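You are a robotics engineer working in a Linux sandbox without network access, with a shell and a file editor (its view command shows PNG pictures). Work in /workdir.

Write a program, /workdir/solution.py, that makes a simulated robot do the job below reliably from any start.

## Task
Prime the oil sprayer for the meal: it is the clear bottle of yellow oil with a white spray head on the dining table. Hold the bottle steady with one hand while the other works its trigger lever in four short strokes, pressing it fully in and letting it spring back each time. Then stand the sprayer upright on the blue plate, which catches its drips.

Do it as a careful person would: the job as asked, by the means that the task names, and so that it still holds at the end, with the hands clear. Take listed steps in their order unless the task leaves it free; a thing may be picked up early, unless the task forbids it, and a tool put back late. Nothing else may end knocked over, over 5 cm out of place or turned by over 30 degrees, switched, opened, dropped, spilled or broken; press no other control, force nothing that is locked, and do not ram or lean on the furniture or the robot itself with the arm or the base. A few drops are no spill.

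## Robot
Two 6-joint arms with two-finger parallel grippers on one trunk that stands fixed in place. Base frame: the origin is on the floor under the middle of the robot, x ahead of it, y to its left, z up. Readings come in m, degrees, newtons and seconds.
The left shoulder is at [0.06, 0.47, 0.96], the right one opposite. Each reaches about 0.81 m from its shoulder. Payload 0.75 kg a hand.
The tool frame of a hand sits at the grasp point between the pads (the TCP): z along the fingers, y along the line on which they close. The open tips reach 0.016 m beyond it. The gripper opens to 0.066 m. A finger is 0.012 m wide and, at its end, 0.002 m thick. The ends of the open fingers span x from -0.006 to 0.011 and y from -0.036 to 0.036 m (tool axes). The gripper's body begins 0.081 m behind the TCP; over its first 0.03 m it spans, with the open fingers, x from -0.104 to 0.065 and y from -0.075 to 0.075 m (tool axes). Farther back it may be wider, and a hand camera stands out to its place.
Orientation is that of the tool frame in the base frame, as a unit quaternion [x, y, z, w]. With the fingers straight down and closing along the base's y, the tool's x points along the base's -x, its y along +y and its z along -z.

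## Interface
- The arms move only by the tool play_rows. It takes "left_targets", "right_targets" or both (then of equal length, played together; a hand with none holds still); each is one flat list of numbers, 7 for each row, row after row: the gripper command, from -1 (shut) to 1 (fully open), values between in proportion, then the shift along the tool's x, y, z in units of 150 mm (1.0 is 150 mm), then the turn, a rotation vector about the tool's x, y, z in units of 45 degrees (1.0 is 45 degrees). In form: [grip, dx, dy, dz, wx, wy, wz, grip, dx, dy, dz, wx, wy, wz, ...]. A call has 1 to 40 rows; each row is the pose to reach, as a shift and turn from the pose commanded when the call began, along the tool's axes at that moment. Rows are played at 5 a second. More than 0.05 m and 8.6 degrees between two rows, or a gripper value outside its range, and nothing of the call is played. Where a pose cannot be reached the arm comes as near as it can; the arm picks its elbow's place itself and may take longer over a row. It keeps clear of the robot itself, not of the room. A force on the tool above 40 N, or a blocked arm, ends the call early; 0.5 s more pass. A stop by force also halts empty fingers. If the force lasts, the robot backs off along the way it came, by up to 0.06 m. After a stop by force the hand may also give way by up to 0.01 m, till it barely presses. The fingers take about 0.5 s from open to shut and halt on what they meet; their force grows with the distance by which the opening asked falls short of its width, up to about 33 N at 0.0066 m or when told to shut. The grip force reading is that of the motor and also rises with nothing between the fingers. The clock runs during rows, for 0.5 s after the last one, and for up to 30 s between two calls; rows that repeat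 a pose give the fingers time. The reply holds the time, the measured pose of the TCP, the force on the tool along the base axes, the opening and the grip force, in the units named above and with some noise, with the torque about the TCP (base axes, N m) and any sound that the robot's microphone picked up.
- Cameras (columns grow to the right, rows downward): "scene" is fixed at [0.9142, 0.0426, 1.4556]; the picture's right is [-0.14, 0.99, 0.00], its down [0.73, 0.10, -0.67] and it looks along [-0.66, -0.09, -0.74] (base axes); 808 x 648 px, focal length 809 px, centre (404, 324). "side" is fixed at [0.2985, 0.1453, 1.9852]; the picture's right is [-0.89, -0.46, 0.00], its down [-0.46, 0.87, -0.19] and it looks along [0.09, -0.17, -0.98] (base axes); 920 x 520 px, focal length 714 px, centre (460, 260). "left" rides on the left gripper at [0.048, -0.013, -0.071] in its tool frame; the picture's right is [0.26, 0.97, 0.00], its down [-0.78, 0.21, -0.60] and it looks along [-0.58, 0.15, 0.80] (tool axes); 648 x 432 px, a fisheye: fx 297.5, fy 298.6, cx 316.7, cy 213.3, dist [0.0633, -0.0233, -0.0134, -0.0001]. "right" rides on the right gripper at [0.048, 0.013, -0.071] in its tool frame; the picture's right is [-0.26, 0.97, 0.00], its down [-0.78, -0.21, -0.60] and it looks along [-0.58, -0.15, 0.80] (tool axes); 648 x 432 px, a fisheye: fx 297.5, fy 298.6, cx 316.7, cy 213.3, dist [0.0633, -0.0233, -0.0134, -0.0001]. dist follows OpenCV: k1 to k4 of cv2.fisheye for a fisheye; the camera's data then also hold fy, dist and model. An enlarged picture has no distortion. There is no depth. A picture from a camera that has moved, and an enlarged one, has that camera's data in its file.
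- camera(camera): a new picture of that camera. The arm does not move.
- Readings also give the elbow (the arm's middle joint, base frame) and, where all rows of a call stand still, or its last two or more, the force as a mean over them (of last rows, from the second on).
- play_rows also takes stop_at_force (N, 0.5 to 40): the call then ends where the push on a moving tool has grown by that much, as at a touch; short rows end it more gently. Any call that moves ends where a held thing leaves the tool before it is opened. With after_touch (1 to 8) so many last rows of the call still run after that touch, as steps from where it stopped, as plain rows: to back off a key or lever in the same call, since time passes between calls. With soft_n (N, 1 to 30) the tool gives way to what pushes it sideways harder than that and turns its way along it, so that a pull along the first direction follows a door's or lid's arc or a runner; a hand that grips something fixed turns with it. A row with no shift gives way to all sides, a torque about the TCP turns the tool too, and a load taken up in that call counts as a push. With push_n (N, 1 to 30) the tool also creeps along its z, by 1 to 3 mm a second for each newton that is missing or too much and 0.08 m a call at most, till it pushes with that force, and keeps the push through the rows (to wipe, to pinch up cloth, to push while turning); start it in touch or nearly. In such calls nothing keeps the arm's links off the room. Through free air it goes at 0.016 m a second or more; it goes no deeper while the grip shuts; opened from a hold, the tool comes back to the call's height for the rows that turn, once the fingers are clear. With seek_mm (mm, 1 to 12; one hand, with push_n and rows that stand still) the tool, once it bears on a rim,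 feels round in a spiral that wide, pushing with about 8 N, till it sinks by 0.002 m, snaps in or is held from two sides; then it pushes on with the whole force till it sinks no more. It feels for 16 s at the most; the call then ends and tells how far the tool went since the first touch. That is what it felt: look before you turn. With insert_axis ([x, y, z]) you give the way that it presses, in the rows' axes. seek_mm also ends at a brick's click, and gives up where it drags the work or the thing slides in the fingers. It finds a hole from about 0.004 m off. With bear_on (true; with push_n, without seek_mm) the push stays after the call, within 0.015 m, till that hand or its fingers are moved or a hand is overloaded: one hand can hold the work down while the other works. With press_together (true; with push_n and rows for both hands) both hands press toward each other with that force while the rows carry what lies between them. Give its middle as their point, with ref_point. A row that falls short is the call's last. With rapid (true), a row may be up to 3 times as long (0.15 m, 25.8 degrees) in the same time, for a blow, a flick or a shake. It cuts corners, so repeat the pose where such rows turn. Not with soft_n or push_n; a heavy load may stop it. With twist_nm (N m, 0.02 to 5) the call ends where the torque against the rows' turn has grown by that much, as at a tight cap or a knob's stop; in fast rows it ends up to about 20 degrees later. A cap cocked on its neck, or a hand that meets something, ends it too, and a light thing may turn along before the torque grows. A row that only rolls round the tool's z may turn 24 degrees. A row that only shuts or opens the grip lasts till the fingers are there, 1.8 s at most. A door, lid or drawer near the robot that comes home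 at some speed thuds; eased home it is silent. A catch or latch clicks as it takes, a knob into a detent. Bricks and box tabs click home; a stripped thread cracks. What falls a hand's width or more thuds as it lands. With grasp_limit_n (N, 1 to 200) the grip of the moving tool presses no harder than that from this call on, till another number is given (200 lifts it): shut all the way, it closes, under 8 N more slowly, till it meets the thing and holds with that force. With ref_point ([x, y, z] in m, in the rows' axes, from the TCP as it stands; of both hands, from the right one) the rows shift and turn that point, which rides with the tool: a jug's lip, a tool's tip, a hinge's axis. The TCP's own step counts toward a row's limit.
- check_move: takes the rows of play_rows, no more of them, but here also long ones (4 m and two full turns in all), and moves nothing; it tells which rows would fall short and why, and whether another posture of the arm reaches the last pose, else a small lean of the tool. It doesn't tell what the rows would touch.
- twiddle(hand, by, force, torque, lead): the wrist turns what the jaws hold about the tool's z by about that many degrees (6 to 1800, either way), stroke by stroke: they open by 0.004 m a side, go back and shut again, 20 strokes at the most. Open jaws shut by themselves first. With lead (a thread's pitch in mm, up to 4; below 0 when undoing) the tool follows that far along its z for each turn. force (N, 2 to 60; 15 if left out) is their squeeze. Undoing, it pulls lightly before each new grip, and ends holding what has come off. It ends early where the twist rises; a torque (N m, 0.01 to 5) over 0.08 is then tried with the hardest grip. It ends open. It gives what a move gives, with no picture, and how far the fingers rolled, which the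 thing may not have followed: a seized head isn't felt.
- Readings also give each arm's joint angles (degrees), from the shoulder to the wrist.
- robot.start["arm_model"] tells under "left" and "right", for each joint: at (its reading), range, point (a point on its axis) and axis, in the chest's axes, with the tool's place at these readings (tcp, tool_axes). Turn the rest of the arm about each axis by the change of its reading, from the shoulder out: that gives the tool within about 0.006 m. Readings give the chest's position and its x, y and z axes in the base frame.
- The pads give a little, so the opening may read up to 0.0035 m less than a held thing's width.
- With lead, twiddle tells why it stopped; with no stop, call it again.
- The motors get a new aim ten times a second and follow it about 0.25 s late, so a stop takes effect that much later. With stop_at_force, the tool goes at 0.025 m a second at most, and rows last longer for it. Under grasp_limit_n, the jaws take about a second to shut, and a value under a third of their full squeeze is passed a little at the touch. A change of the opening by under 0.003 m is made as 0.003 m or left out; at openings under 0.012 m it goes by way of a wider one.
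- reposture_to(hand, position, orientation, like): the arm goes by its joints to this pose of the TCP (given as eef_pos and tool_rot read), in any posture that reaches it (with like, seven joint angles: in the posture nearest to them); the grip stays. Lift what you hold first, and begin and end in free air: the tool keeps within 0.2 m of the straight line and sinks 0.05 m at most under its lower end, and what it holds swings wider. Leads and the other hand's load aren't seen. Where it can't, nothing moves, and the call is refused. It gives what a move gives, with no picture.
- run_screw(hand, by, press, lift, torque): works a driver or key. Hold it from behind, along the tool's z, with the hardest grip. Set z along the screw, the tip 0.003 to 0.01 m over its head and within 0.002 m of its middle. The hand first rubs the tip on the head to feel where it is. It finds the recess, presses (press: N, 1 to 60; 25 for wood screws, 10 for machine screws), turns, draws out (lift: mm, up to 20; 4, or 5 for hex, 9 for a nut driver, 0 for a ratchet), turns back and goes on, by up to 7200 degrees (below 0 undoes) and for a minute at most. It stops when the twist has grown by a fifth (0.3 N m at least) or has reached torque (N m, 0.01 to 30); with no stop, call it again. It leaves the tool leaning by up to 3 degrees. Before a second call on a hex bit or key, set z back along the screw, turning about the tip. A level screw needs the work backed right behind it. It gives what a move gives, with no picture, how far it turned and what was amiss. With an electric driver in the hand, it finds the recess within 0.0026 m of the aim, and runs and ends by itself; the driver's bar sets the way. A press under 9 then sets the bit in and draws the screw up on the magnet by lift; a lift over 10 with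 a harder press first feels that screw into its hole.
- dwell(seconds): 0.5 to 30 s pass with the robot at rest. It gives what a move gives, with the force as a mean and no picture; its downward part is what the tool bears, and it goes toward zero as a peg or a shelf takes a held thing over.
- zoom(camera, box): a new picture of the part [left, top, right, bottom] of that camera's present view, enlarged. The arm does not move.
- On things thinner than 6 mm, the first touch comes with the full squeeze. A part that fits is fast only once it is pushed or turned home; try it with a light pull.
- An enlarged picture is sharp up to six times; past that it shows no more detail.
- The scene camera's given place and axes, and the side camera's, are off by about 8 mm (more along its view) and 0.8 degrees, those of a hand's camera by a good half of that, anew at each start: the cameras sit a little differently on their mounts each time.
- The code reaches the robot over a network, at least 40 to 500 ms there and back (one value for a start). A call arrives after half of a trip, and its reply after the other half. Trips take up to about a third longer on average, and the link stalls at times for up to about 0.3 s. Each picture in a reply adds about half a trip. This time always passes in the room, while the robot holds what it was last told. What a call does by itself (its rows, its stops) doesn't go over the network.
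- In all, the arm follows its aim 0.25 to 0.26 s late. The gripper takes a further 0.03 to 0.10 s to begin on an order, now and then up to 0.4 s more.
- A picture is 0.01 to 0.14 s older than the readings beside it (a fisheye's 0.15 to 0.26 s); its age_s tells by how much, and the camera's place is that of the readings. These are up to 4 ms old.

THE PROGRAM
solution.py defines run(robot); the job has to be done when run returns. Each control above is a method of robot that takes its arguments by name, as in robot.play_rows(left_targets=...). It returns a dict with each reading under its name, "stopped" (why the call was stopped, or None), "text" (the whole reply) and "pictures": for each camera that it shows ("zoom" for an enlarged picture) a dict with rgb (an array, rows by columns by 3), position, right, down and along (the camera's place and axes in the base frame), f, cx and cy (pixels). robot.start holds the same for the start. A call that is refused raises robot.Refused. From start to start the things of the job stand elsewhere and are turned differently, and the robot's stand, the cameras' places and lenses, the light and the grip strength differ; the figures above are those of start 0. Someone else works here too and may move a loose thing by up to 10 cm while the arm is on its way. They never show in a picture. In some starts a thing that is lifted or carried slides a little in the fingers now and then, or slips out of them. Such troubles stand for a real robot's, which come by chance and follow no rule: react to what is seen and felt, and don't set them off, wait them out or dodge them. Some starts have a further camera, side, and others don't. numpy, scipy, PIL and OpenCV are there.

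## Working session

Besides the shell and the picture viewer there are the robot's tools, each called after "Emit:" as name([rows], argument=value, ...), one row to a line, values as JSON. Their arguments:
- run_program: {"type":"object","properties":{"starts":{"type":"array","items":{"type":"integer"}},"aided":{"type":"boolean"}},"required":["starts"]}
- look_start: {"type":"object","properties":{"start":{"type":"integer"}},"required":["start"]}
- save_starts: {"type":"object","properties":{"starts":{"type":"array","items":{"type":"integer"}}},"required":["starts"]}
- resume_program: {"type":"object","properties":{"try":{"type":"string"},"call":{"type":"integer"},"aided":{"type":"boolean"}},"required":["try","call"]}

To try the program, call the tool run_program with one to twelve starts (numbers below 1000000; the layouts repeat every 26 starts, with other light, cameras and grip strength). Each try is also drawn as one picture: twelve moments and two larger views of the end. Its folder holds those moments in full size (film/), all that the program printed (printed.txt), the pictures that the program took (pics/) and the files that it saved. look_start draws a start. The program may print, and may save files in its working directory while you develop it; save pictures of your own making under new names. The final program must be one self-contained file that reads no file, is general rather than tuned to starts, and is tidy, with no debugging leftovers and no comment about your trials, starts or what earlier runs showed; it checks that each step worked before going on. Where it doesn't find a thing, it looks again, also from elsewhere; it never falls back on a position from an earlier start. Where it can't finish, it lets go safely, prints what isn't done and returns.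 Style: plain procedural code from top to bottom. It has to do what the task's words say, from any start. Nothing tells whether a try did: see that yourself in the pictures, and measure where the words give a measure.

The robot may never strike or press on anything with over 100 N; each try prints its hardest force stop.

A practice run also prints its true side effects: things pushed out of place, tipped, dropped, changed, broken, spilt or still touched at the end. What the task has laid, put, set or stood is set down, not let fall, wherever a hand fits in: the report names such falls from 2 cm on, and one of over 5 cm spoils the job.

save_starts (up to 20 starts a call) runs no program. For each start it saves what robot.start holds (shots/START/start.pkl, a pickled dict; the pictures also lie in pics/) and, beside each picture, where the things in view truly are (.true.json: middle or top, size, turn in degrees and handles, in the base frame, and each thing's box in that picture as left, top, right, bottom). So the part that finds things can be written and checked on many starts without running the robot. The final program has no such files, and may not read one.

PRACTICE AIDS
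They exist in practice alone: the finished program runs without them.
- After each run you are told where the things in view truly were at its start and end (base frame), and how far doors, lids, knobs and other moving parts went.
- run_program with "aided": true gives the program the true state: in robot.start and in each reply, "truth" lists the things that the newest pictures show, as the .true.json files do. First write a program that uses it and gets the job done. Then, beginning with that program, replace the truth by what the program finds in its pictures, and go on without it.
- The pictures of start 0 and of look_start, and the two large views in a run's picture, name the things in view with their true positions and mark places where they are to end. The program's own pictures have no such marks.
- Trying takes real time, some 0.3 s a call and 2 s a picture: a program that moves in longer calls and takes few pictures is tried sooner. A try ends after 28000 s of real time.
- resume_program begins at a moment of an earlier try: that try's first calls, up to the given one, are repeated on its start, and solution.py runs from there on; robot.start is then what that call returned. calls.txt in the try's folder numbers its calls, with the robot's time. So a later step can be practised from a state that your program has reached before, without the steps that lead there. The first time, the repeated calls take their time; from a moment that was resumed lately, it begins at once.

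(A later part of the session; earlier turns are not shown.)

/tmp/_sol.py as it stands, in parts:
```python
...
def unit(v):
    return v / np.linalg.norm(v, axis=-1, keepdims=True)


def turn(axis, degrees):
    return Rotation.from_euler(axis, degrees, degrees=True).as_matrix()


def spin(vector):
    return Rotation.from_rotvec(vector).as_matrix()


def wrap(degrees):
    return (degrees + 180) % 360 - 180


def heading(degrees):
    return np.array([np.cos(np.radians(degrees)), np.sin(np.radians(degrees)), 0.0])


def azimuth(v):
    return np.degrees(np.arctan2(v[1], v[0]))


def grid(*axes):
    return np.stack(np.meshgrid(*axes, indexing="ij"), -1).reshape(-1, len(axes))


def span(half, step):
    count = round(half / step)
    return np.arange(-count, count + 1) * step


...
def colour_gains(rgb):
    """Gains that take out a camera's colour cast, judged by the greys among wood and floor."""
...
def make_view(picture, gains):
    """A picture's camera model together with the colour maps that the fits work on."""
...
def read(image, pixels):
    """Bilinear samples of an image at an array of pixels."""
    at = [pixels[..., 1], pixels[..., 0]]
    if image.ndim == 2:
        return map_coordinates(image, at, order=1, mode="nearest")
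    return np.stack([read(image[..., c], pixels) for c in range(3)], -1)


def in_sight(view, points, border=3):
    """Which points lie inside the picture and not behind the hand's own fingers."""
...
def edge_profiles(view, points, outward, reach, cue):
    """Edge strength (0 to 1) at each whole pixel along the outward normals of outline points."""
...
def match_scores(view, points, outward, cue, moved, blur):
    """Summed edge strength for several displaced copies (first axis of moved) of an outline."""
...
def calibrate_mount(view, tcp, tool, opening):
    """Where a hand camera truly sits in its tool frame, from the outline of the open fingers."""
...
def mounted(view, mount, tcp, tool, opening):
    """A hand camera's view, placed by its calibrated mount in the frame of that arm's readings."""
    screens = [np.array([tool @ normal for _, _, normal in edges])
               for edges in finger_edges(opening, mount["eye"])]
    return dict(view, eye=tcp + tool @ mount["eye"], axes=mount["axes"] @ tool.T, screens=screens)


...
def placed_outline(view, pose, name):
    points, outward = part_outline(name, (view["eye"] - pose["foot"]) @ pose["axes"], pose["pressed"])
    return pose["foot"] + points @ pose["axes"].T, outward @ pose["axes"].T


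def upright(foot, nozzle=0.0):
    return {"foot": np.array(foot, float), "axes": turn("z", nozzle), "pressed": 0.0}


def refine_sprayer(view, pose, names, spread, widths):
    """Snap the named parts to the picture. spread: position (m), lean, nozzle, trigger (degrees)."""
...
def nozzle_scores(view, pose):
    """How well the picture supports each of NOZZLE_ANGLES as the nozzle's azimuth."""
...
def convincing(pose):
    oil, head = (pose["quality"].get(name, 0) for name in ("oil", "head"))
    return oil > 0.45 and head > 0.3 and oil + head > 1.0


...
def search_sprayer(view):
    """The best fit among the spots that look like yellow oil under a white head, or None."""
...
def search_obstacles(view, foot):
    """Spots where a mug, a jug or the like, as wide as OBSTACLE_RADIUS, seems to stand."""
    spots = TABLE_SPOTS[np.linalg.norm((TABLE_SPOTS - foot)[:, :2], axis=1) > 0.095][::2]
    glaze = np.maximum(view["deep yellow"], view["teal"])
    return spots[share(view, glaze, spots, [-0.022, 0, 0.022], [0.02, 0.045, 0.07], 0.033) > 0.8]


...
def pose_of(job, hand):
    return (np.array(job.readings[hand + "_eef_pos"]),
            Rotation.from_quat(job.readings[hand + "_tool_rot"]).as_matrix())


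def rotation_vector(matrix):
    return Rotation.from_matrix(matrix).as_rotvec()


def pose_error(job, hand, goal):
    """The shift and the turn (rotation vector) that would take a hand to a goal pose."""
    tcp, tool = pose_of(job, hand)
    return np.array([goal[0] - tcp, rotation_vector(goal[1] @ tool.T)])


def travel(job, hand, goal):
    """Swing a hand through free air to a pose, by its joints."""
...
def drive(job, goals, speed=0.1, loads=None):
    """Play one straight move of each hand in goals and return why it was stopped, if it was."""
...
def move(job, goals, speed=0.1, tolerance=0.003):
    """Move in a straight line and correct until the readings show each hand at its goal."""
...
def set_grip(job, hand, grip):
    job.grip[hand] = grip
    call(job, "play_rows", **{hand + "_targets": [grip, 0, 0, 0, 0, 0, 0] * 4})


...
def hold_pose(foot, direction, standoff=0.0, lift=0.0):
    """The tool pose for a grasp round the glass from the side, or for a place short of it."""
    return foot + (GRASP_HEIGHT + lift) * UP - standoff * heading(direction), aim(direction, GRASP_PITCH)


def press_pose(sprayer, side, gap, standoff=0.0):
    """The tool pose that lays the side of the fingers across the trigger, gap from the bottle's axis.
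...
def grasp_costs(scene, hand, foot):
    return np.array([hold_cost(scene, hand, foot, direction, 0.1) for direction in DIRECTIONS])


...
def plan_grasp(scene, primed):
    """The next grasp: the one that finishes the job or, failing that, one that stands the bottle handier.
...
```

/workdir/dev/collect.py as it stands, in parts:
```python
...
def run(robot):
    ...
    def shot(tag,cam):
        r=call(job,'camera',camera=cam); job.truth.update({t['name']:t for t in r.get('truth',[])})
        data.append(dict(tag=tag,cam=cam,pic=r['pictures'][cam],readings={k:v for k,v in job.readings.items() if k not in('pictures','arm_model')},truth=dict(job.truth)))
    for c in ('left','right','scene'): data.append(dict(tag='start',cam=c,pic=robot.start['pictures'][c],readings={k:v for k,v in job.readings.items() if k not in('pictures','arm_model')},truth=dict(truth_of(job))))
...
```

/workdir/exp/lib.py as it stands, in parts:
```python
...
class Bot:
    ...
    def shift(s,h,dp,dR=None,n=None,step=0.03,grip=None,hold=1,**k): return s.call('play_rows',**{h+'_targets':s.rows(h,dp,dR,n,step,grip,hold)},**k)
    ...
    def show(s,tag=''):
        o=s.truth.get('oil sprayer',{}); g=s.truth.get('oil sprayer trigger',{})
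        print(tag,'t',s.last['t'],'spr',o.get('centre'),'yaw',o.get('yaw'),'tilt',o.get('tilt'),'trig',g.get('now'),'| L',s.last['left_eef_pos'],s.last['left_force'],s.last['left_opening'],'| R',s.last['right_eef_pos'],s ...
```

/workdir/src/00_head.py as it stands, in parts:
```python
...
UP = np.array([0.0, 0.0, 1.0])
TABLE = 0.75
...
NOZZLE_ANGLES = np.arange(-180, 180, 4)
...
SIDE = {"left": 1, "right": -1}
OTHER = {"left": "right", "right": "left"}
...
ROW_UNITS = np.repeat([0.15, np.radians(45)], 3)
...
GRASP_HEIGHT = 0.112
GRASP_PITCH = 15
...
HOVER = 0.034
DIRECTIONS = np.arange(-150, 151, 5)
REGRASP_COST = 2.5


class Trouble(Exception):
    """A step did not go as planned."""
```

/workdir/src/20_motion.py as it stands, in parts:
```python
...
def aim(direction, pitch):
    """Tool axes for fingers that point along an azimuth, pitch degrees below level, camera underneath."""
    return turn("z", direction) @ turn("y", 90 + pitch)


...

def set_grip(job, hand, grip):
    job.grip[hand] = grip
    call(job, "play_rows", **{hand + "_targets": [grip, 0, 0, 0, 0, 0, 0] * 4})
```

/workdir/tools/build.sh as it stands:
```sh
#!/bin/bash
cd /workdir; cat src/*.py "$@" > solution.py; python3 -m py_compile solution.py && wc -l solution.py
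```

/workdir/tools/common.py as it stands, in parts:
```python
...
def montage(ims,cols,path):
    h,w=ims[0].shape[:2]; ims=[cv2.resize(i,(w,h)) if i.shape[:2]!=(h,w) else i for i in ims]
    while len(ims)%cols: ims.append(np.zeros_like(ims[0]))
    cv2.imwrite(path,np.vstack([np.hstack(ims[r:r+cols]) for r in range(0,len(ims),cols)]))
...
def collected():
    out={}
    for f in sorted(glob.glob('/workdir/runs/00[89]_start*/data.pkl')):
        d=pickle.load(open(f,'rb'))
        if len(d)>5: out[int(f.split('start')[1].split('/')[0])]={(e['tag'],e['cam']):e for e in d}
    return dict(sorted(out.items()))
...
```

```bash
cd /workdir; cat exp/lib.py exp/lib2.py exp/e3.py exp/e4.py; ls runs | tail -40; cat /tmp/t4.py /tmp/t2.py
```

```text
import numpy as np, pickle, cv2
from scipy.spatial.transform import Rotation as Rot
SIGN={'left':-1,'right':1}
SH={'left':np.array([0.06,0.47,0.96]),'right':np.array([0.06,-0.47,0.96])}
def Rz(a): a=np.radians(a); return np.array([[np.cos(a),-np.sin(a),0],[np.sin(a),np.cos(a),0],[0,0,1]])
def Ry(a): a=np.radians(a); return np.array([[np.cos(a),0,np.sin(a)],[0,1,0],[-np.sin(a),0,np.cos(a)]])
def aim(az,pitch,roll=0): return Rz(az)@Ry(90+pitch)@Rz(roll)
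def fk(h,q):
    s=SIGN[h]; A=Rz(s*q[0]); e=SH[h]+A@Ry(q[1])@[0.06,0,0.3]; F=A@Ry(q[1]+q[3]); w=e+F@[0,0,0.3]
    R=F@Rz(s*q[4])@Ry(q[5])@Rz(s*q[6]); return w+0.2*R[:,2],R
def ik(h,p,R):
    s=SIGN[h]; w=p-0.2*R[:,2]-SH[h]; d=np.linalg.norm(w); L=np.hypot(.06,.3)
    if d>L+0.3: return None
    az=np.degrees(np.arctan2(w[1],w[0])); th=np.degrees(np.arctan2(np.hypot(w[0],w[1]),w[2]))
    up=th-np.degrees(np.arccos((L*L+d*d-.09)/(2*L*d))); fo=th+np.degrees(np.arccos((.09+d*d-L*L)/(.6*d)))
    q2=up-11.31; M=(Rz(az)@Ry(fo)).T@R
    out=[]
    for sg in (1,-1):
        q6=sg*np.degrees(np.arccos(np.clip(M[2,2],-1,1))); q5=np.degrees(np.arctan2(sg*M[1,2],sg*M[0,2])); q7=np.degrees(np.arctan2(sg*M[2,1],-sg*M[2,0]))
        out.append(np.array([s*az,q2,0,fo-q2,s*q5,q6,s*q7]))
    return min(out,key=lambda q:abs(q[4]))
class Bot:
    def __init__(s,robot): s.r=robot; s.last=robot.start; s.grip={'left':1,'right':1}; s.log=[]
    def call(s,name,**k):
        rep=getattr(s.r,name)(**k)
        if 'left_eef_pos' in rep: s.last=rep
        if rep.get('stopped'): print('STOPPED',name,rep['stopped'])
        s.log.append((name,k,{a:b for a,b in rep.items() if a!='pictures'}))
        s.truth={t['name']:t for t in rep.get('truth',[])}
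        return rep
    def pose(s,h): return np.array(s.last[h+'_eef_pos']),Rot.from_quat(s.last[h+'_tool_rot']).as_matrix()
    def rows(s,h,dp,dR=None,n=None,step=0.03,grip=None,hold=1):
        p,R=s.pose(h); rv=np.zeros(3) if dR is None else R.T@Rot.from_matrix(dR).as_rotvec(); d=R.T@np.array(dp,float)
        n=n or max(1,int(np.ceil(max(np.linalg.norm(d)/step,np.degrees(np.linalg.norm(rv))/6))))
        if grip is not None: s.grip[h]=grip
        out=[]
        for k in list(range(1,n+1))+[n]*hold: out+=[s.grip[h],*(d*k/n/0.15),*(np.degrees(rv)*k/n/45)]
        return [float(x) for x in out]
    def shift(s,h,dp,dR=None,n=None,step=0.03,grip=None,hold=1,**k): return s.call('play_rows',**{h+'_targets':s.rows(h,dp,dR,n,step,grip,hold)},**k)
    def move(s,h,p,R=None,it=1,**k):
        for _ in range(it):
            p0,R0=s.pose(h); rep=s.shift(h,p-p0,None if R is None else R@R0.T,**k)
            p0,R0=s.pose(h); print(' move',h,'err mm',np.round((p0-p)*1e3,1),'deg',None if R is None else np.round(np.degrees(Rot.from_matrix(R0@R.T).as_rotvec()),1),'F',s.last[h+'_force'],'t',s.last['t'])
        return rep
    def repost(s,h,p,R):
        q=ik(h,p,R); print('ik',np.round(q,1))
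        rep=s.call('reposture_to',hand=h,position=[float(x) for x in p],orientation=[float(x) for x in Rot.from_matrix(R).as_quat()],like=[float(x) for x in q])
        p0,R0=s.pose(h); print(' repost',h,'err mm',np.round((p0-p)*1e3,1),np.round(np.degrees(Rot.from_matrix(R0@R.T).as_rotvec()),1),s.last[h+'_joint angles'],'t',s.last['t'])
    def sprayer(s):
        o=s.truth['oil sprayer']; g=s.truth['oil sprayer trigger']; a=np.radians(o['yaw'])
        return np.array([o['centre'][0]+0.004*np.cos(a),o['centre'][1]+0.004*np.sin(a),o['foot_top_z'][0]]),o['yaw']+180
    def show(s,tag=''):
        o=s.truth.get('oil sprayer',{}); g=s.truth.get('oil sprayer trigger',{})
        print(tag,'t',s.last['t'],'spr',o.get('centre'),'yaw',o.get('yaw'),'tilt',o.get('tilt'),'trig',g.get('now'),'| L',s.last['left_eef_pos'],s.last['left_force'],s.last['left_opening'],'| R',s.last['right_eef_pos'],s.last['right_force'],s.last['right_opening'],s.last['right_gripper_force'])
def setup(robot):
    b=Bot(robot); b.call('dwell',seconds=0.5); b.mount={}; b.gains={}
    for h in('left','right'):
        pic=b.call('camera',camera=h)['pictures'][h] if not pic_ok(robot,h) else robot.start['pictures'][h]
        b.gains[h]=colour_gains(pic['rgb']); b.mount[h]=calibrate_mount(make_view(pic,b.gains[h]),*b.pose(h),b.last[h+'_opening']); print(h,b.mount[h]['eye'],b.mount[h]['quality'])
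    return b
def pic_ok(robot,h): return False
def look(b,h):
    pic=b.call('camera',camera=h)['pictures'][h]; return mounted(make_view(pic,b.gains[h]),b.mount[h],*b.pose(h),b.last[h+'_opening'])
def rel(b,h,p,z=0.115):
    t,R=b.pose(h); return np.round((p['foot']+z*p['axes'][:,2]-t)@R*1e3,1),np.round(np.degrees(p['axes'][:,2]@R),1)
def servo_grasp(b,h,az,pitch=15,H=0.115,deep=0.0):
    P,taz=b.sprayer(); R=aim(az,pitch); hd=heading(az); G=P+H*UP
    b.repost(h,G-0.12*hd+[0,0,0.15],R); b.move(h,G-0.12*hd,R)
    p=upright(P,taz)
    for so,reach in((0.07,0.04),(0.04,0.012),(0.04,0.008),(-deep,0.008)):
        v=look(b,h); p=fit_sprayer(v,p,reach); print('fit',rel(b,h,p,H),np.round(p['foot'],4),np.round(np.degrees(p['axes'][:2,2]),1),p['quality'])
        L=spin(np.cross(UP,p['axes'][:,2])); b.move(h,p['foot']+L@(H*UP-so*hd),L@R if so>0.02 else None,it=2 if so>0.02 else 1,step=0.01)
    v=look(b,h); p=fit_sprayer(v,p,0.008); print('fit',rel(b,h,p,H),p['quality']); b.show('in')
    b.shift(h,[0,0,0],grip=-1,hold=4); b.show('closed')
    v=look(b,h); p=fit_sprayer(v,p,0.008); print('fit',rel(b,h,p,H),p['quality'])
    return p
def inhand(b,h,p):
    v=look(b,h); p=fit_sprayer(v,p,0.008); ns=nozzle_scores(v,p); a=NOZZLE_ANGLES[ns.argmax()]; p['axes']=p['axes']@turn('z',a-azimuth(p['axes'][:,0]))
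    p=refine_sprayer(v,p,['oil','head','nozzle','trigger'],(0.003,1,5,.01),[4,3,2]); print('inhand',rel(b,h,p),a,ns.max(),azimuth(p['axes'][:,0]),p['quality']); return p
def run(robot):
    b=Bot(robot); b.grip={'left':-1,'right':-1}; b.call('dwell',seconds=0.5); P,taz=b.sprayer(); n=heading(taz)
    def sh(tag): b.show(tag); print('      gf',b.last['left_gripper_force'],b.last['right_wrist_torque'],b.last['right_joint angles'],b.last['left_joint angles'])
    sh('start')
    for rep in range(2):
        for g in (-0.6,-0.2,0.2,0.6,1.0):
            b.shift('left',[0,0,0],grip=g,hold=1); sh(f'g {g}')
        b.call('camera',camera='right')
        b.shift('left',[0,0,0],grip=-1,hold=2); sh('shut')
        b.shift('right',0.012*n); sh('preload')
def run(robot):
    b=Bot(robot); h='right'; R=aim(60,15); c=np.array([0.47,-0.08,1.10]); b.repost(h,c,R)
    def sh(tag):
        p,Q=b.pose(h); q=np.array(b.last[h+'_joint angles']); F=np.array(b.last[h+'_force']); T=np.array(b.last[h+'_wrist_torque'])
        J=np.array([np.r_[(fk(h,q+0.01*e)[0]-fk(h,q)[0]),Rot.from_matrix(fk(h,q+0.01*e)[1]@fk(h,q)[1].T).as_rotvec()]/np.radians(0.01) for e in np.eye(7)])
        k=[0,1,3,4,5,6]; print('%-12s t %.1f'%(tag,b.last['t']),'err',np.round((p-c)*1e3,1),'dq',np.round(ik(h,p,Q)-ik(h,c,R),2)[k],'tau',np.round(J@np.r_[F,T],2)[k],'F',F)
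    def go(d,n=None,hold=1,g=1):
        nonlocal c
        d=np.array(d,float); n=n or 2; rows=[]
        for k in list(range(1,n+1))+[n]*hold: rows+=[g,*(R.T@d*k/n/0.15),0,0,0]
        b.call('play_rows',right_targets=[float(x) for x in rows]); c=c+d; sh(str(np.round(d*1e3).astype(int)))
    np.set_printoptions(suppress=True,linewidth=200)
    sh('repost'); b.call('dwell',seconds=2); sh('dwell'); b.call('dwell',seconds=5); sh('dwell')
    go([0,0,-0.04]); b.call('dwell',seconds=2); sh('dwell'); go([0,0,0]); go([0,0,0.005]); go([0,0,0.005]); go([0,0,0.005]); go([0,0,0.025]); b.call('dwell',seconds=2); sh('dwell')
    go([0.04,0,0],8); go([0,0,0],g=-1,hold=3); go([0,0,0],g=1,hold=3); go([-0.04,0,0],8); go([0.04,0,0],1); go([0,0.04,0],4); go([0,-0.04,0],4); go([0,0.002,0]); go([0,0.002,0]); go([0,0.002,0]); go([0,0.002,0])
    for ax in np.eye(3):
        rows=[]
        for a in (0.012,-0.009,0.006,-0.004,0.002,0,0): rows+=[1,*(R.T@ax*a/0.15),0,0,0]
        b.call('play_rows',right_targets=[float(x) for x in rows]); sh('dither')
003_start15
004_start0
005_start0
006_start0
007_start0
008_start0
008_start1
008_start10
008_start11
008_start2
008_start3
008_start4
008_start5
008_start6
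008_start7
008_start8
008_start9
009_start10
009_start12
009_start13
009_start14
009_start15
009_start16
009_start17
009_start18
009_start19
009_start20
009_start21
009_start22
import sys,time; sys.path.insert(0,'/workdir/tools')
from common import *
S=load_src(); D=collected(); rng=np.random.default_rng(0)
for i,d in D.items():
    T=d['stand2',[k[1] for k in d if k[0]=='stand2'][0]]['truth']; f,nz=true_foot(T); pl=np.array([*T['side plate']['centre'][:2],.75])
    ob=np.array([np.array([*T[n]['centre'][:2],.75])+[a,b,0] for n,r in(('mug',.015),('tea jug',.04)) if n in T for a,b in((r,0),(-r,0),(0,r),(0,-r))]).reshape(-1,3)
    sc=S.SimpleNamespace(foot=f,nozzle=nz,plate=pl,obstacles=ob); line=f'{i:2d} {f[:2].round(2)} nz {nz:4.0f}'; t0=time.time()
    for step in range(4):
        p=S.plan_grasp(sc,False); line+=f" | {p.hand[0]} g{p.grasp}->{p.direction} at {p.foot[:2].round(2)} side {p.side} c{p.cost:.1f}"
        if p.side: break
        sc.foot=p.foot; sc.nozzle+=p.direction-p.grasp
    print(line,f'{time.time()-t0:.1f}s')
import sys,time; sys.path.insert(0,'/workdir/tools')
from common import *
S=load_src(); D=collected(); maps=[]
for i,d in D.items():
    V=views_of(S,d); T=d['stand2',[k[1] for k in d if k[0]=='stand2'][0]]['truth']; f,nz=true_foot(T); line=f'{i:2d}'; pl=np.array(T['side plate']['centre'])
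    im=np.full((320,320,3),255,np.uint8); px=lambda p:(int(160-p[1]*280),int(300-(p[0]-.0)*300))
    for n,r in(('mug',.04),('tea jug',.07),('side plate',.105)):
        if n in T: cv2.circle(im,px(T[n]['centre']),int(r*290),(0,0,0),1)
    cv2.circle(im,px(f),9,(0,200,200),-1); cv2.putText(im,str(i),(5,20),0,.7,(0,0,0))
    for k,col in zip([('park','scene'),('park','left'),('park','right')]+[k for k in V if k[0]=='close'],[(0,0,255),(0,200,0),(255,0,0),(255,0,255)]):
        v=V[k]; t0=time.time(); q=S.search_sprayer(v); line+=f" |{k[0][0]}{k[1][0]} "
        if q is None: line+='      none     '
        else:
            Q=q['quality']; line+=f"e{np.linalg.norm(q['foot']-f)*100:3.0f} q{Q.get('oil',0):.2f},{Q.get('head',0):.2f}"; v=dict(v,eye=v['eye']+f-q['foot'])
        p,sc=S.search_plate(v); line+=f" P{np.linalg.norm((p-pl)[:2])*1e3:3.0f} {sc:.2f}"
        for o in S.search_obstacles(v,f): cv2.circle(im,px(o),1,col,-1)
    print(line,flush=True); maps.append(im)
montage(maps,6,'/tmp/a.png')
```

View /workdir/start0/pics/000_scene.png

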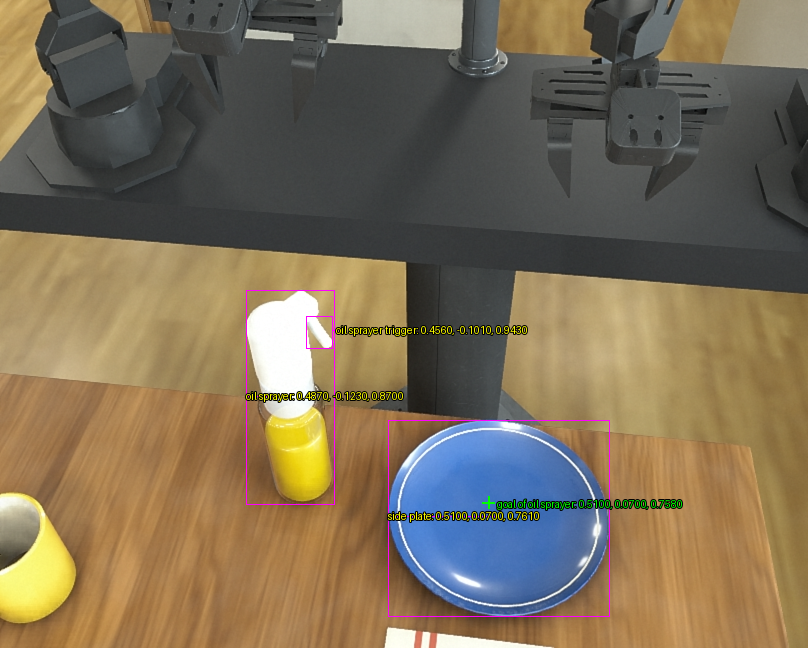

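```bash
cd /workdir; cat > src/40_job.py <<'EOF'


# ---------------------------------------------------------------- surveying the table

def look(job, camera):
    view = make_view(call(job, "camera", camera=camera)["pictures"][camera], job.gains[camera])
    if camera not in SIDE:
        return view
    return mounted(view, job.mounts[camera], *pose_of(job, camera), job.readings[camera + "_opening"])


def park(job, hand, lookout=LOOKOUTS[0]):
    x, y, direction, pitch = lookout
    goal = np.array([x, y * SIDE[hand], PARK_HEIGHT]), aim(direction * SIDE[hand], pitch)
    if np.linalg.norm(pose_error(job, hand, goal)) > 0.05:
        travel(job, hand, goal)


def slide_to_level(view, foot, level):
    """Where a bottle's foot is, given its height: one picture tells little of its distance."""
    ray = foot + 0.1 * UP - view["eye"]
    return foot + ray * (level - foot[2]) / ray[2]


def survey(job):
    """Find the sprayer, its nozzle, the plate and the obstacles, looking from more places if need be."""
    sightings = []
    for lookout in LOOKOUTS:
        for hand in SIDE:
            park(job, hand, lookout)
        for view in (look(job, camera) for camera in ("scene", "right", "left")):
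            fit = search_sprayer(view)
            if fit:
                sightings.append((view, fit))
        if not sightings:
            continue
        foot = slide_to_level(sightings[0][0], sightings[0][1]["foot"], TABLE)
        views = [dict(view, eye=view["eye"] + foot - slide_to_level(view, fit["foot"], TABLE))
                 for view, fit in sightings]
        plate, certainty = next((found for found in map(search_plate, views) if found[1] > 0.55), (None, 0))
        scores = sum(nozzle_scores(view, fit) for view, fit in sightings)
        nozzle = NOZZLE_ANGLES[scores.argmax()]
        lead = scores.max() - scores[np.abs(wrap(NOZZLE_ANGLES - nozzle)) > 30].max()
        if certainty and (lead > 2 or lookout is LOOKOUTS[-1]):
            return SimpleNamespace(foot=foot, nozzle=nozzle, plate=plate, axis=sightings[0][1]["axes"][:, 2],
                                   obstacles=np.concatenate([search_obstacles(view, foot) for view in views]))
    raise Trouble("the blue plate is not in sight" if sightings else "no upright sprayer is in sight")


# ---------------------------------------------------------------- holding the bottle

def fit_nozzle(view, pose):
    """A fitted pose, turned about the bottle's axis to where the picture shows nozzle and trigger."""
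    angle = NOZZLE_ANGLES[nozzle_scores(view, pose).argmax()]
    pose = dict(pose, axes=pose["axes"] @ turn("z", angle - azimuth(pose["axes"][:, 0])))
    return refine_sprayer(view, pose, ["oil", "head", "nozzle", "trigger"], (0.003, 1, 5, 0.01), [4, 3, 2])


def held_sprayer(job):
    """The pose of the held bottle by the holding arm's readings."""
    tcp, tool = pose_of(job, job.holder)
    return {"foot": tcp + tool @ job.held["foot"], "axes": tool @ job.held["axes"], "pressed": 0.0}


def remember_hold(job, sprayer):
    tcp, tool = pose_of(job, job.holder)
    job.held = {"foot": (sprayer["foot"] - tcp) @ tool, "axes": tool.T @ sprayer["axes"]}


def grasp(job, scene, hand, direction):
    """Close a hand round the glass, steering by its own camera."""
    travel(job, hand, hold_pose(scene.foot, direction, 0.15, 0.2))
    job.low[hand] = True
    move(job, {hand: hold_pose(scene.foot, direction, 0.15, 0.05)}, 0.15, 0.01)
    sprayer = upright(scene.foot, scene.nozzle)
    for standoff, reach in ((0.075, 0.05), (0.038, 0.015), (0.0, 0.01), (0.0, 0.008), (0.0, 0.008), (0.0, 0.008)):
        sprayer = fit_sprayer(look(job, hand), sprayer, reach)
        if not convincing(sprayer):
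            raise Trouble("the sprayer is not where it was")
        tcp, tool = pose_of(job, hand)
        offset = (sprayer["foot"] + GRASP_HEIGHT * sprayer["axes"][:, 2] - tcp) @ tool
        if (np.abs(offset) < [0.005, 0.003, 0.004]).all():
            break
        lean = spin(np.cross(UP, sprayer["axes"][:, 2]))
        place, attitude = hold_pose(np.zeros(3), direction, standoff)
        move(job, {hand: (sprayer["foot"] + lean @ place, lean @ attitude)}, 0.08 if standoff else 0.04, 0.002)
    else:
        raise Trouble("the fingers do not get round the bottle")
    job.holder = hand
    job.shift = sprayer["foot"] - scene.foot
    remember_hold(job, sprayer)
    set_grip(job, hand, -1)
    check_hold(job)
    view = look(job, hand)
    remember_hold(job, fit_nozzle(view, fit_sprayer(view, sprayer, 0.008)))


def check_hold(job):
    if abs(job.readings[job.holder + "_opening"] - HELD_OPENING) > 0.005:
        raise Trouble("the bottle is not between the fingers")


def carry_pose(job, foot, direction):
    """The tool pose that has the held bottle upright, with its foot at a place of the survey's frame."""
    attitude = aim(direction, GRASP_PITCH)
    attitude = spin(np.cross(attitude @ job.held["axes"][:, 2], UP)) @ attitude
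    return foot + job.shift - attitude @ job.held["foot"], attitude


def direction_of(job, hand):
    return azimuth(pose_of(job, hand)[1][:, 2])


def carry(job, foot, direction, height):
    """Lift the bottle and take it to a place, height above the table."""
    hand = job.holder
    here = (held_sprayer(job)["foot"] - job.shift) * [1, 1, 0] + TABLE * UP
    move(job, {hand: carry_pose(job, here + height * UP, direction_of(job, hand))}, 0.05, 0.004)
    check_hold(job)
    move(job, {hand: carry_pose(job, foot + height * UP, direction)}, 0.1, 0.004)
    check_hold(job)


def set_down(job):
    """Lower the bottle until something bears it."""
    hand = job.holder
    tcp, tool = pose_of(job, hand)
    for _ in range(8):
        depth = min(max(held_sprayer(job)["foot"][2] - job.shift[2] - TABLE - 0.012, 0) + 0.012, 0.04)
        goal = np.append(tcp[:2], pose_of(job, hand)[0][2] - depth), tool
        stopped = drive(job, {hand: goal}, 0.02)
        lag = -pose_error(job, hand, goal)[0, 2]
        if stopped or lag > 0.006:
            return
    raise Trouble("the bottle finds nothing to stand on")


def withdraw(job, hand):
    """Open a hand, draw it back along its fingers and raise it clear of the table."""
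    if job.grip[hand] < 1:
        set_grip(job, hand, 1)
    if job.holder == hand:
        job.holder = None
    tcp, tool = pose_of(job, hand)
    back = tcp - 0.09 * heading(direction_of(job, hand))
    move(job, {hand: (back, tool)}, 0.06, 0.02)
    travel(job, hand, (np.append(back[:2], TABLE + 0.33), tool))
    job.low[hand] = False


# ---------------------------------------------------------------- working the trigger

def align_edges(view, pose, names, reach):
    """Shift a pose, by up to reach, to where the named parts' outlines meet the most edges."""
    forward = unit(pose["foot"] + 0.2 * pose["axes"][:, 2] - view["eye"])
    across = unit(np.cross(pose["axes"][:, 2], forward))
    shifts = grid(span(reach, 0.0015), span(reach, 0.0015), span(reach, 0.005)) \
        @ np.array([across, np.cross(forward, across), forward])
    points, outward = map(np.concatenate, zip(*(placed_outline(view, pose, name) for name in names)))
    scores = match_scores(view, points[::2], outward[::2], "lab", points[::2] + shifts[:, None], 2.0)
    return dict(pose, foot=pose["foot"] + shifts[scores.argmax()])


def trigger_angle(job):
    """How far the trigger is pressed, in degrees, as the holding hand's camera sees it."""
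    check_hold(job)
    view = look(job, job.holder)
    sprayer = refine_sprayer(view, held_sprayer(job), ["oil", "head", "nozzle"], (0.003, 3, 3, 0.01), [8, 5, 3, 2])
    remember_hold(job, sprayer)
    angles = np.arange(-4, 24, 0.25)
    scores = []
    for angle in angles:
        points, outward = placed_outline(view, dict(sprayer, pressed=angle), "trigger")
        edges = edge_profiles(view, points, outward, 2, "lab")[2]
        scores.append((edges @ [0.1, 0.25, 0.3, 0.25, 0.1] * in_sight(view, points)).sum())
    return angles[np.argmax(scores)]


def approach_trigger(job, hand, side):
    """Bring the side of the closed fingers in front of the trigger; returns the sprayer as that hand sees it."""
    sprayer = held_sprayer(job)
    sprayer["foot"] = sprayer["foot"] - job.shift
    sprayer["axes"] = turn("z", azimuth(sprayer["axes"][:, 0]))
    place, attitude = press_pose(sprayer, side, READY_GAP, 0.15)
    downward = attitude @ turn("y", 22)
    travel(job, hand, (place + 0.12 * UP, downward))
    job.low[hand] = True
    move(job, {hand: (place - 0.03 * UP, downward)}, 0.15, 0.01)
    sprayer = fit_sprayer(look(job, hand), sprayer, 0.05)
    if not convincing(sprayer):
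        raise Trouble("the free hand does not see the held sprayer")
    for standoff, reach in ((0.12, 0.02), (0.08, 0.008)):
        move(job, {hand: press_pose(sprayer, side, READY_GAP, standoff)}, 0.08, 0.004)
        view = look(job, hand)
        parts = ["head", "nozzle", "trigger"]
        sprayer = refine_sprayer(view, align_edges(view, sprayer, parts, reach), parts, (0.005, 2, 3, 0.01), [4, 3, 2, 2])
        if sprayer["quality"].get("head", 0) < 0.3:
            raise Trouble("the free hand does not see the spray head")
    set_grip(job, hand, -1)
    move(job, {hand: press_pose(sprayer, side, READY_GAP)}, 0.08, 0.002)
    return sprayer


def shift_commands(job, origins, start, end):
    """Take each hand's command from one offset (shift and turn, base axes) of its origin to another."""
    count = int(np.ceil(max(np.linalg.norm(end[hand] - start[hand], axis=1) @ [1 / 0.02, 1 / 0.2] for hand in end)))
    targets = {}
    for hand in end:
        axes = spin(start[hand][1]) @ origins[hand][1]
        whole = np.append((end[hand][0] - start[hand][0]) @ axes,
                          rotation_vector(axes.T @ spin(end[hand][1]) @ origins[hand][1])) / ROW_UNITS
        rows = np.linspace(0, 1, max(count, 1) + 1)[1:, None] * whole
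        targets[hand + "_targets"] = np.insert(rows, 0, job.grip[hand], 1).ravel().tolist()
    stopped = call(job, "play_rows", **targets)["stopped"]
    if stopped:
        raise Trouble(f"a stroke was stopped: {stopped}")


def prime(job, side):
    """Work the trigger until the sprayer has had all its strokes."""
    hand = OTHER[job.holder]
    sprayer = approach_trigger(job, hand, side)
    inward = -sprayer["axes"][:, 0]
    origins = {name: pose_of(job, name) for name in SIDE}
    rest = {name: np.zeros((2, 3)) for name in SIDE}
    pressing = dict(rest, **{hand: np.array([0.045 * inward, np.zeros(3)])})
    if trigger_angle(job) > 4:
        raise Trouble("the trigger is not seen at rest")
    while job.strokes < STROKES:
        now = rest
        for _ in range(14):
            shift_commands(job, origins, now, pressing)
            now = pressing
            angle = trigger_angle(job)
            if angle > 18.5:
                break
            errors = {name: pose_error(job, name, origins[name]) for name in SIDE}
            errors[hand][0] += (0.012 - errors[hand][0] @ inward) * inward
            pressing = {name: now[name] + 0.8 * errors[name] for name in SIDE}
        else:
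            shift_commands(job, origins, now, rest)
            raise Trouble("the trigger does not go fully in")
        job.strokes += 1
        shift_commands(job, origins, now, rest)
        if trigger_angle(job) > 3:
            raise Trouble("the trigger does not spring back")
    move(job, {hand: press_pose(sprayer, side, READY_GAP, 0.06)}, 0.08, 0.01)
    withdraw(job, hand)
    park(job, hand)


# ---------------------------------------------------------------- the job

def begin(robot):
    job = SimpleNamespace(robot=robot, readings=robot.start, strokes=0, holder=None, held=None, shift=None,
                          grip=dict.fromkeys(SIDE, 1), low=dict.fromkeys(SIDE, False),
                          slack={hand: np.zeros(6) for hand in SIDE})
    pictures = robot.start["pictures"]
    job.gains = {camera: colour_gains(pictures[camera]["rgb"]) for camera in ("scene", *SIDE)}
    job.mounts = {hand: calibrate_mount(make_view(pictures[hand], job.gains[hand]), *pose_of(job, hand),
                                        robot.start[hand + "_opening"]) for hand in SIDE}
    return job


def handle_sprayer(job, scene):
    plan = plan_grasp(scene, job.strokes == STROKES)
    grasp(job, scene, plan.hand, plan.grasp)
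    if plan.side is None:
        carry(job, plan.foot, plan.direction, 0.018)
    else:
        carry(job, plan.foot, plan.direction, HOVER)
        if job.strokes < STROKES:
            prime(job, plan.side)
        costs = grasp_costs(scene, plan.hand, scene.plate) + np.abs(DIRECTIONS - plan.direction) / 100
        carry(job, scene.plate, DIRECTIONS[costs.argmin()], HOVER)
    set_down(job)
    withdraw(job, plan.hand)


def run(robot):
    job = begin(robot)
    for _ in range(4):
        scene = survey(job)
        if job.strokes == STROKES and np.linalg.norm(scene.foot - scene.plate) < 0.05:
            return
        handle_sprayer(job, scene)
EOF
python3 - <<'EOF'
import re
p='/workdir/src/00_head.py'; s=open(p).read()
s=s.replace("\n\n\n\nSIDE","\n\nSIDE")
s=s.replace("REGRASP_COST = 2.5\n","""REGRASP_COST = 2.5
PARK_HEIGHT = 1.18
LOOKOUTS = [(0.3, 0.28, -30, 72), (0.35, 0.3, -60, 85), (0.45, 0.35, -80, 80)]
HELD_OPENING = 0.058
READY_GAP = 0.082
STROKES = 4
""")
s+="\n\n"
open(p,'w').write(s)
EOF
cat > dev/log.py <<'EOF'


# ======== dev logging
import pickle, time as _time, traceback
np.set_printoptions(suppress=True,linewidth=200)
LOG=open('log.txt','w'); DATA=[]; TRUTH={}; STACK=[]
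_print=print
def log(*a): LOG.write('  '*len(STACK)+' '.join(map(str,a))+'\n'); LOG.flush()
def print(*a): log('PRINT',*a); _print(*a)
def tr():
    o=TRUTH.get('oil sprayer')
    if not o: return ''
    a=np.radians(o['yaw']); return f"[true ({o['centre'][0]+0.004*np.cos(a):.3f},{o['centre'][1]+0.004*np.sin(a):.3f},{o['foot_top_z'][0]:.3f}) nz {wrap(o['yaw']+180):.0f} tilt {o.get('tilt')} trig {TRUTH.get('oil sprayer trigger',{}).get('now')}]"
_call=call; NCALL=[0]
def call(job,name,**k):
    r=_call(job,name,**k); NCALL[0]+=1
    TRUTH.update({t['name']:t for t in r.get('truth',[])})
    if r.get('stopped'): log('STOPPED',name,r['stopped'],'|',r.get('text','')[:300])
    if name=='camera':
        DATA.append(dict(n=NCALL[0],tag='/'.join(STACK),cam=k['camera'],pic=r['pictures'][k['camera']],readings={a:b for a,b in job.readings.items() if a not in('pictures','arm_model')},truth=dict(TRUTH),held=getattr(job,'held',None),holder=getattr(job,'holder',None),gains=job.gains,mounts=job.mounts))
    else:
        t=r.get('text','')
        if 'sound' in t.lower() or 'microphone' in t.lower(): log('SOUND',[l for l in t.split('\n') if 'sound' in l.lower() or 'microphone' in l.lower()])
    return r
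def _wrap(name,after=None):
    f=globals()[name]
    def g(*a,**k):
        log(f'>{name} #{NCALL[0]}',*[np.round(x,3) if isinstance(x,(np.ndarray,float)) else x for x in a if isinstance(x,(str,int,float,np.ndarray,np.integer))]); STACK.append(name)
        try: r=f(*a,**k)
        except Trouble as e: log('TROUBLE',e); raise
        finally: STACK.pop()
        if after: log(f'<{name}',after(r,*a))
        return r
    globals()[name]=g
def _after(name,after):
    f=globals()[name]
    def g(*a,**k):
        r=f(*a,**k); log(name,after(r,*a,**k)); return r
    globals()[name]=g
def ps(p): return 'None' if p is None else f"foot {np.round(p['foot'],4)} lean {np.round(np.degrees(p['axes'][:2,2]),1)} nz {azimuth(p['axes'][:,0]):.1f} q {({k:round(v,2) for k,v in p.get('quality',{}).items()})}"
def hs(job,h): return f"{h[0]} {np.round(job.readings[h+'_eef_pos'],3)} F{job.readings[h+'_force']} o{job.readings[h+'_opening']}"
def inh(job): 
    a=job.held['axes']; return f"grip point in tool {np.round((job.held['foot']+GRASP_HEIGHT*a[:,2])*1e3,1)} axis {np.round(np.degrees(a[:,2]),1)} nozzle {np.degrees(np.arctan2(a[1,0],a[2,0])):.1f}"
_after('drive',lambda r,job,goals,*a,**k:' '.join(f"{hs(job,h)} err {np.round(-pose_error(job,h,g)[0]*1e3,1)} {np.round(-np.degrees(pose_error(job,h,g)[1]),1)}" for h,g in goals.items())+f" t{job.readings['t']} {tr()}")
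_after('travel',lambda r,job,h,g:f"{hs(job,h)} err {np.round(-pose_error(job,h,g)[0]*1e3,1)} q{job.readings[h+'_joint angles']} t{job.readings['t']}")
_after('set_grip',lambda r,job,h,g:f"{hs(job,h)} {tr()}")
for n in ('search_sprayer','fit_nozzle'): _after(n,lambda r,*a:ps(r))
_fit=fit_sprayer
def fit_sprayer(*a):
    r=_fit(*a)
    if 'survey' not in STACK: log('fit',ps(r))
    return r
_after('search_plate',lambda r,*a:f"{np.round(r[0],3)} {r[1]:.2f} true {TRUTH.get('side plate',{}).get('centre')}")
_after('plan_grasp',lambda r,*a:str(r))
_after('trigger_angle',lambda r,job:f"{r} {inh(job)} {tr()}")
_after('shift_commands',lambda r,job,o,s,e:' | '.join(f"{hs(job,h)} cmd {np.round(e[h][0]*1e3)} {np.round(np.degrees(e[h][1]),1)} moved {np.round(-pose_error(job,h,o[h])[0]*1e3,1)} {np.round(-np.degrees(pose_error(job,h,o[h])[1]),1)}" for h in SIDE)+f" t{job.readings['t']}")
_wrap('survey',lambda s,job:f"foot {np.round(s.foot,3)} nz {s.nozzle} plate {np.round(s.plate,3)} obst {len(s.obstacles)} {tr()}")
_wrap('grasp',lambda r,job,*a:f"{inh(job)} shift {np.round(job.shift,3)} {tr()}")
_wrap('approach_trigger',lambda r,*a:ps(r))
for n in ('carry','prime','set_down','withdraw'): _wrap(n)
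_run=run
def run(robot):
    TRUTH.update({t['name']:t for t in robot.start.get('truth',[])}); t0=_time.process_time()
    try: _run(robot)
    except Exception as e: log(traceback.format_exc()); _print('EXC',repr(e)[:200])
    log('END calls',NCALL[0],'cpu',round(_time.process_time()-t0,1),tr())
    pickle.dump(DATA,open('data.pkl','wb'))
EOF
tools/build.sh dev/log.py
```

```text
1056 solution.py
```

Emit:
run_program(starts=[0], aided=true)

```text
start 0: the program ran to its end; ended at 23 s after 17 calls; force stops 0; side effects: none; picture: runs/010_start0/film.png
truly, at the start (base frame, m): oil sprayer middle [0.487, -0.123, 0.87], turned -35.0 degrees; oil sprayer trigger middle [0.456, -0.101, 0.943], turned to -0.0 degrees (shut 0.0, open 20.0); side plate middle [0.51, 0.07, 0.761], turned 90.0 degrees
truly, at the end (base frame, m): oil sprayer middle [0.487, -0.123, 0.87], turned -35.0 degrees; oil sprayer trigger middle [0.456, -0.101, 0.943], turned to -0.0 degrees (shut 0.0, open 20.0); side plate middle [0.51, 0.07, 0.761], turned 90.0 degrees; mug middle [0.624, -0.367, 0.798], turned -110.0 degrees; tea jug middle [0.829, -0.105, 0.807], turned -70.0 degrees; napkin middle [0.79, 0.14, 0.75], its own corners [[0.95, -0.02, 0.75], [0.95, 0.3, 0.75], [0.63, 0.3, 0.75], [0.63, -0.02, 0.75]], 100% lying open; dinner plate middle [0.85, -0.37, 0.761], turned 90.0 degrees
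truly, parts that move: oil sprayer trigger turns from 0 (shut) to 20 (open) degrees: -0 at the start, -0 to -0 on the way, -0 at the end
EXC Trouble('the sprayer is not where it was')
```

```bash
cd /workdir; cat runs/010_start0/log.txt; cat > tools/show.py <<'EOF'
# show.py run_dir [indices...] : montage of the pictures the program took
import sys; sys.path.insert(0,'/workdir/tools')
from common import *
D=pickle.load(open(sys.argv[1]+'/data.pkl','rb'))
idx=[int(a) for a in sys.argv[2:]]
if not idx:
    for i,e in enumerate(D): print(i,e['n'],e['tag'],e['cam'])
else:
    ims=[]
    for i in idx:
        im=cv2.resize(D[i]['pic']['rgb'][:,:,::-1],(648,432)); cv2.putText(im,f"{i} {D[i]['cam']}",(5,20),0,.6,(0,0,255),2); ims.append(im)
    montage(ims,min(2 if len(ims)<5 else 3,len(ims)),'/tmp/a.png')
EOF
python3 tools/show.py runs/010_start0
```

```text
>survey #0
  travel l [0.298 0.281 1.186] F[8.8, -8.6, 11.5] o0.066 err [-2.1  1.1  6. ] q[40.3, -18.6, 0.0, 86.8, -2.8, 92.9, 9.9] t2.2
  travel r [ 0.297 -0.282  1.186] F[7.3, 7.6, 9.6] o0.066 err [-2.9 -2.1  5.6] q[40.4, -18.6, 0.0, 86.8, -3.0, 93.4, 9.8] t3.6
  search_sprayer foot [ 0.5068 -0.1126  0.7545] lean [ 0.7 -0.2] nz -0.0 q {'oil': 0.9, 'head': 0.64}
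  search_sprayer foot [ 0.4719 -0.1007  0.7362] lean [ 3.7 -2.2] nz 0.1 q {'oil': 0.79, 'head': 0.41}
  search_sprayer None
  search_plate [0.522 0.078 0.75 ] 0.94 true [0.51, 0.07, 0.761]
<survey foot [ 0.504 -0.114  0.75 ] nz 148 plate [0.522 0.078 0.75 ] obst 27 [true (0.490,-0.125,0.750) nz 145 tilt 0 trig -0.0]
plan_grasp namespace(hand='right', grasp=np.int64(60), foot=array([ 0.50684168, -0.08128034,  0.75      ]), direction=np.int64(100), side=1, cost=np.float64(3.2703269632271175))
>grasp #5 right 60
  travel r [ 0.43  -0.244  1.064] F[-0.5, 2.2, 5.8] o0.066 err [ 0.8 -0.7  1.9] q[12.3, -7.9, 0.0, 127.8, -81.7, -45.8, 62.0] t10.1
  drive r [ 0.426 -0.246  0.908] F[2.1, -0.4, 7.2] o0.066 err [-3.  -2.  -3.6] [-0.3  0.3 -0.2] t12.1 [true (0.490,-0.125,0.750) nz 145 tilt 0 trig -0.0]
  fit foot [ 0.5138 -0.1386  0.7483] lean [ 0.5 -0.5] nz 148.0 q {'oil': 0.72, 'head': 0.51}
  drive r [ 0.475 -0.202  0.86 ] F[-9.1, -3.9, 7.7] o0.066 err [-2.   2.5  0.3] [0.2 0.6 0.4] t14.8 [true (0.490,-0.125,0.750) nz 145 tilt 0 trig -0.0]
  drive r [ 0.476 -0.203  0.857] F[-1.4, -0.6, 6.4] o0.066 err [-0.8  1.6 -2.9] [-0.2  0.2  0.1] t16.0 [true (0.490,-0.125,0.750) nz 145 tilt 0 trig -0.0]
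  drive r [ 0.476 -0.205  0.858] F[9.5, 4.0, -11.5] o0.066 err [-1.4 -0.  -2.1] [-0.2  0.2  0.3] t17.2 [true (0.490,-0.125,0.750) nz 145 tilt 0 trig -0.0]
  drive r [ 0.477 -0.205  0.859] F[-0.5, 0.2, -7.3] o0.066 err [-0.3 -0.3 -0.7] [ 0.1  0.3 -0.1] t18.4 [true (0.490,-0.125,0.750) nz 145 tilt 0 trig -0.0]
  fit foot [ 0.5107 -0.1376  0.7538] lean [-0.3 -0.9] nz 148.0 q {'oil': 0.81, 'head': 0.63}
  drive r [ 0.491 -0.172  0.867] F[-10.2, -5.0, 5.6] o0.066 err [-0.  -0.1  1.8] [ 0.3 -0.2  0. ] t20.5 [true (0.490,-0.125,0.750) nz 145 tilt 0 trig -0.0]
  fit foot [ 0.5089 -0.1359  0.7539] lean [-0.3 -1. ] nz 147.9 q {'oil': 0.78, 'head': 0.54}
  drive r [ 0.509 -0.136  0.866] F[-10.4, -6.1, 5.9] o0.066 err [ 0.9  1.4 -0. ] [ 0.1 -0.2  0. ] t22.9 [true (0.490,-0.125,0.750) nz 145 tilt 0 trig -0.0]
  fit foot [ 0.5065 -0.1332  0.7507] lean [-0.5 -2.4] nz 147.9 q {'oil': 0.4, 'head': 0.67}
  TROUBLE the sprayer is not where it was
Traceback (most recent call last):
  File "solution.py", line 1053, in run
    try: _run(robot)
         ~~~~^^^^^^^
  File "solution.py", line 989, in run
    handle_sprayer(job, scene)
    ~~~~~~~~~~~~~~^^^^^^^^^^^^
  File "solution.py", line 970, in handle_sprayer
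    grasp(job, scene, plan.hand, plan.grasp)
    ~~~~~^^^^^^^^^^^^^^^^^^^^^^^^^^^^^^^^^^^
  File "solution.py", line 1018, in g
    try: r=f(*a,**k)
           ~^^^^^^^^
  File "solution.py", line 782, in grasp
    raise Trouble("the sprayer is not where it was")
<run_path>.Trouble: the sprayer is not where it was

END calls 17 cpu 5.3 [true (0.490,-0.125,0.750) nz 145 tilt 0 trig -0.0]
0 3 survey scene
1 4 survey right
2 5 survey left
3 8 grasp right
4 13 grasp right
5 15 grasp right
6 17 grasp right
```

```bash
cd /workdir; python3 tools/show.py runs/010_start0 3 4 5 6
```

```text
(no output)
```

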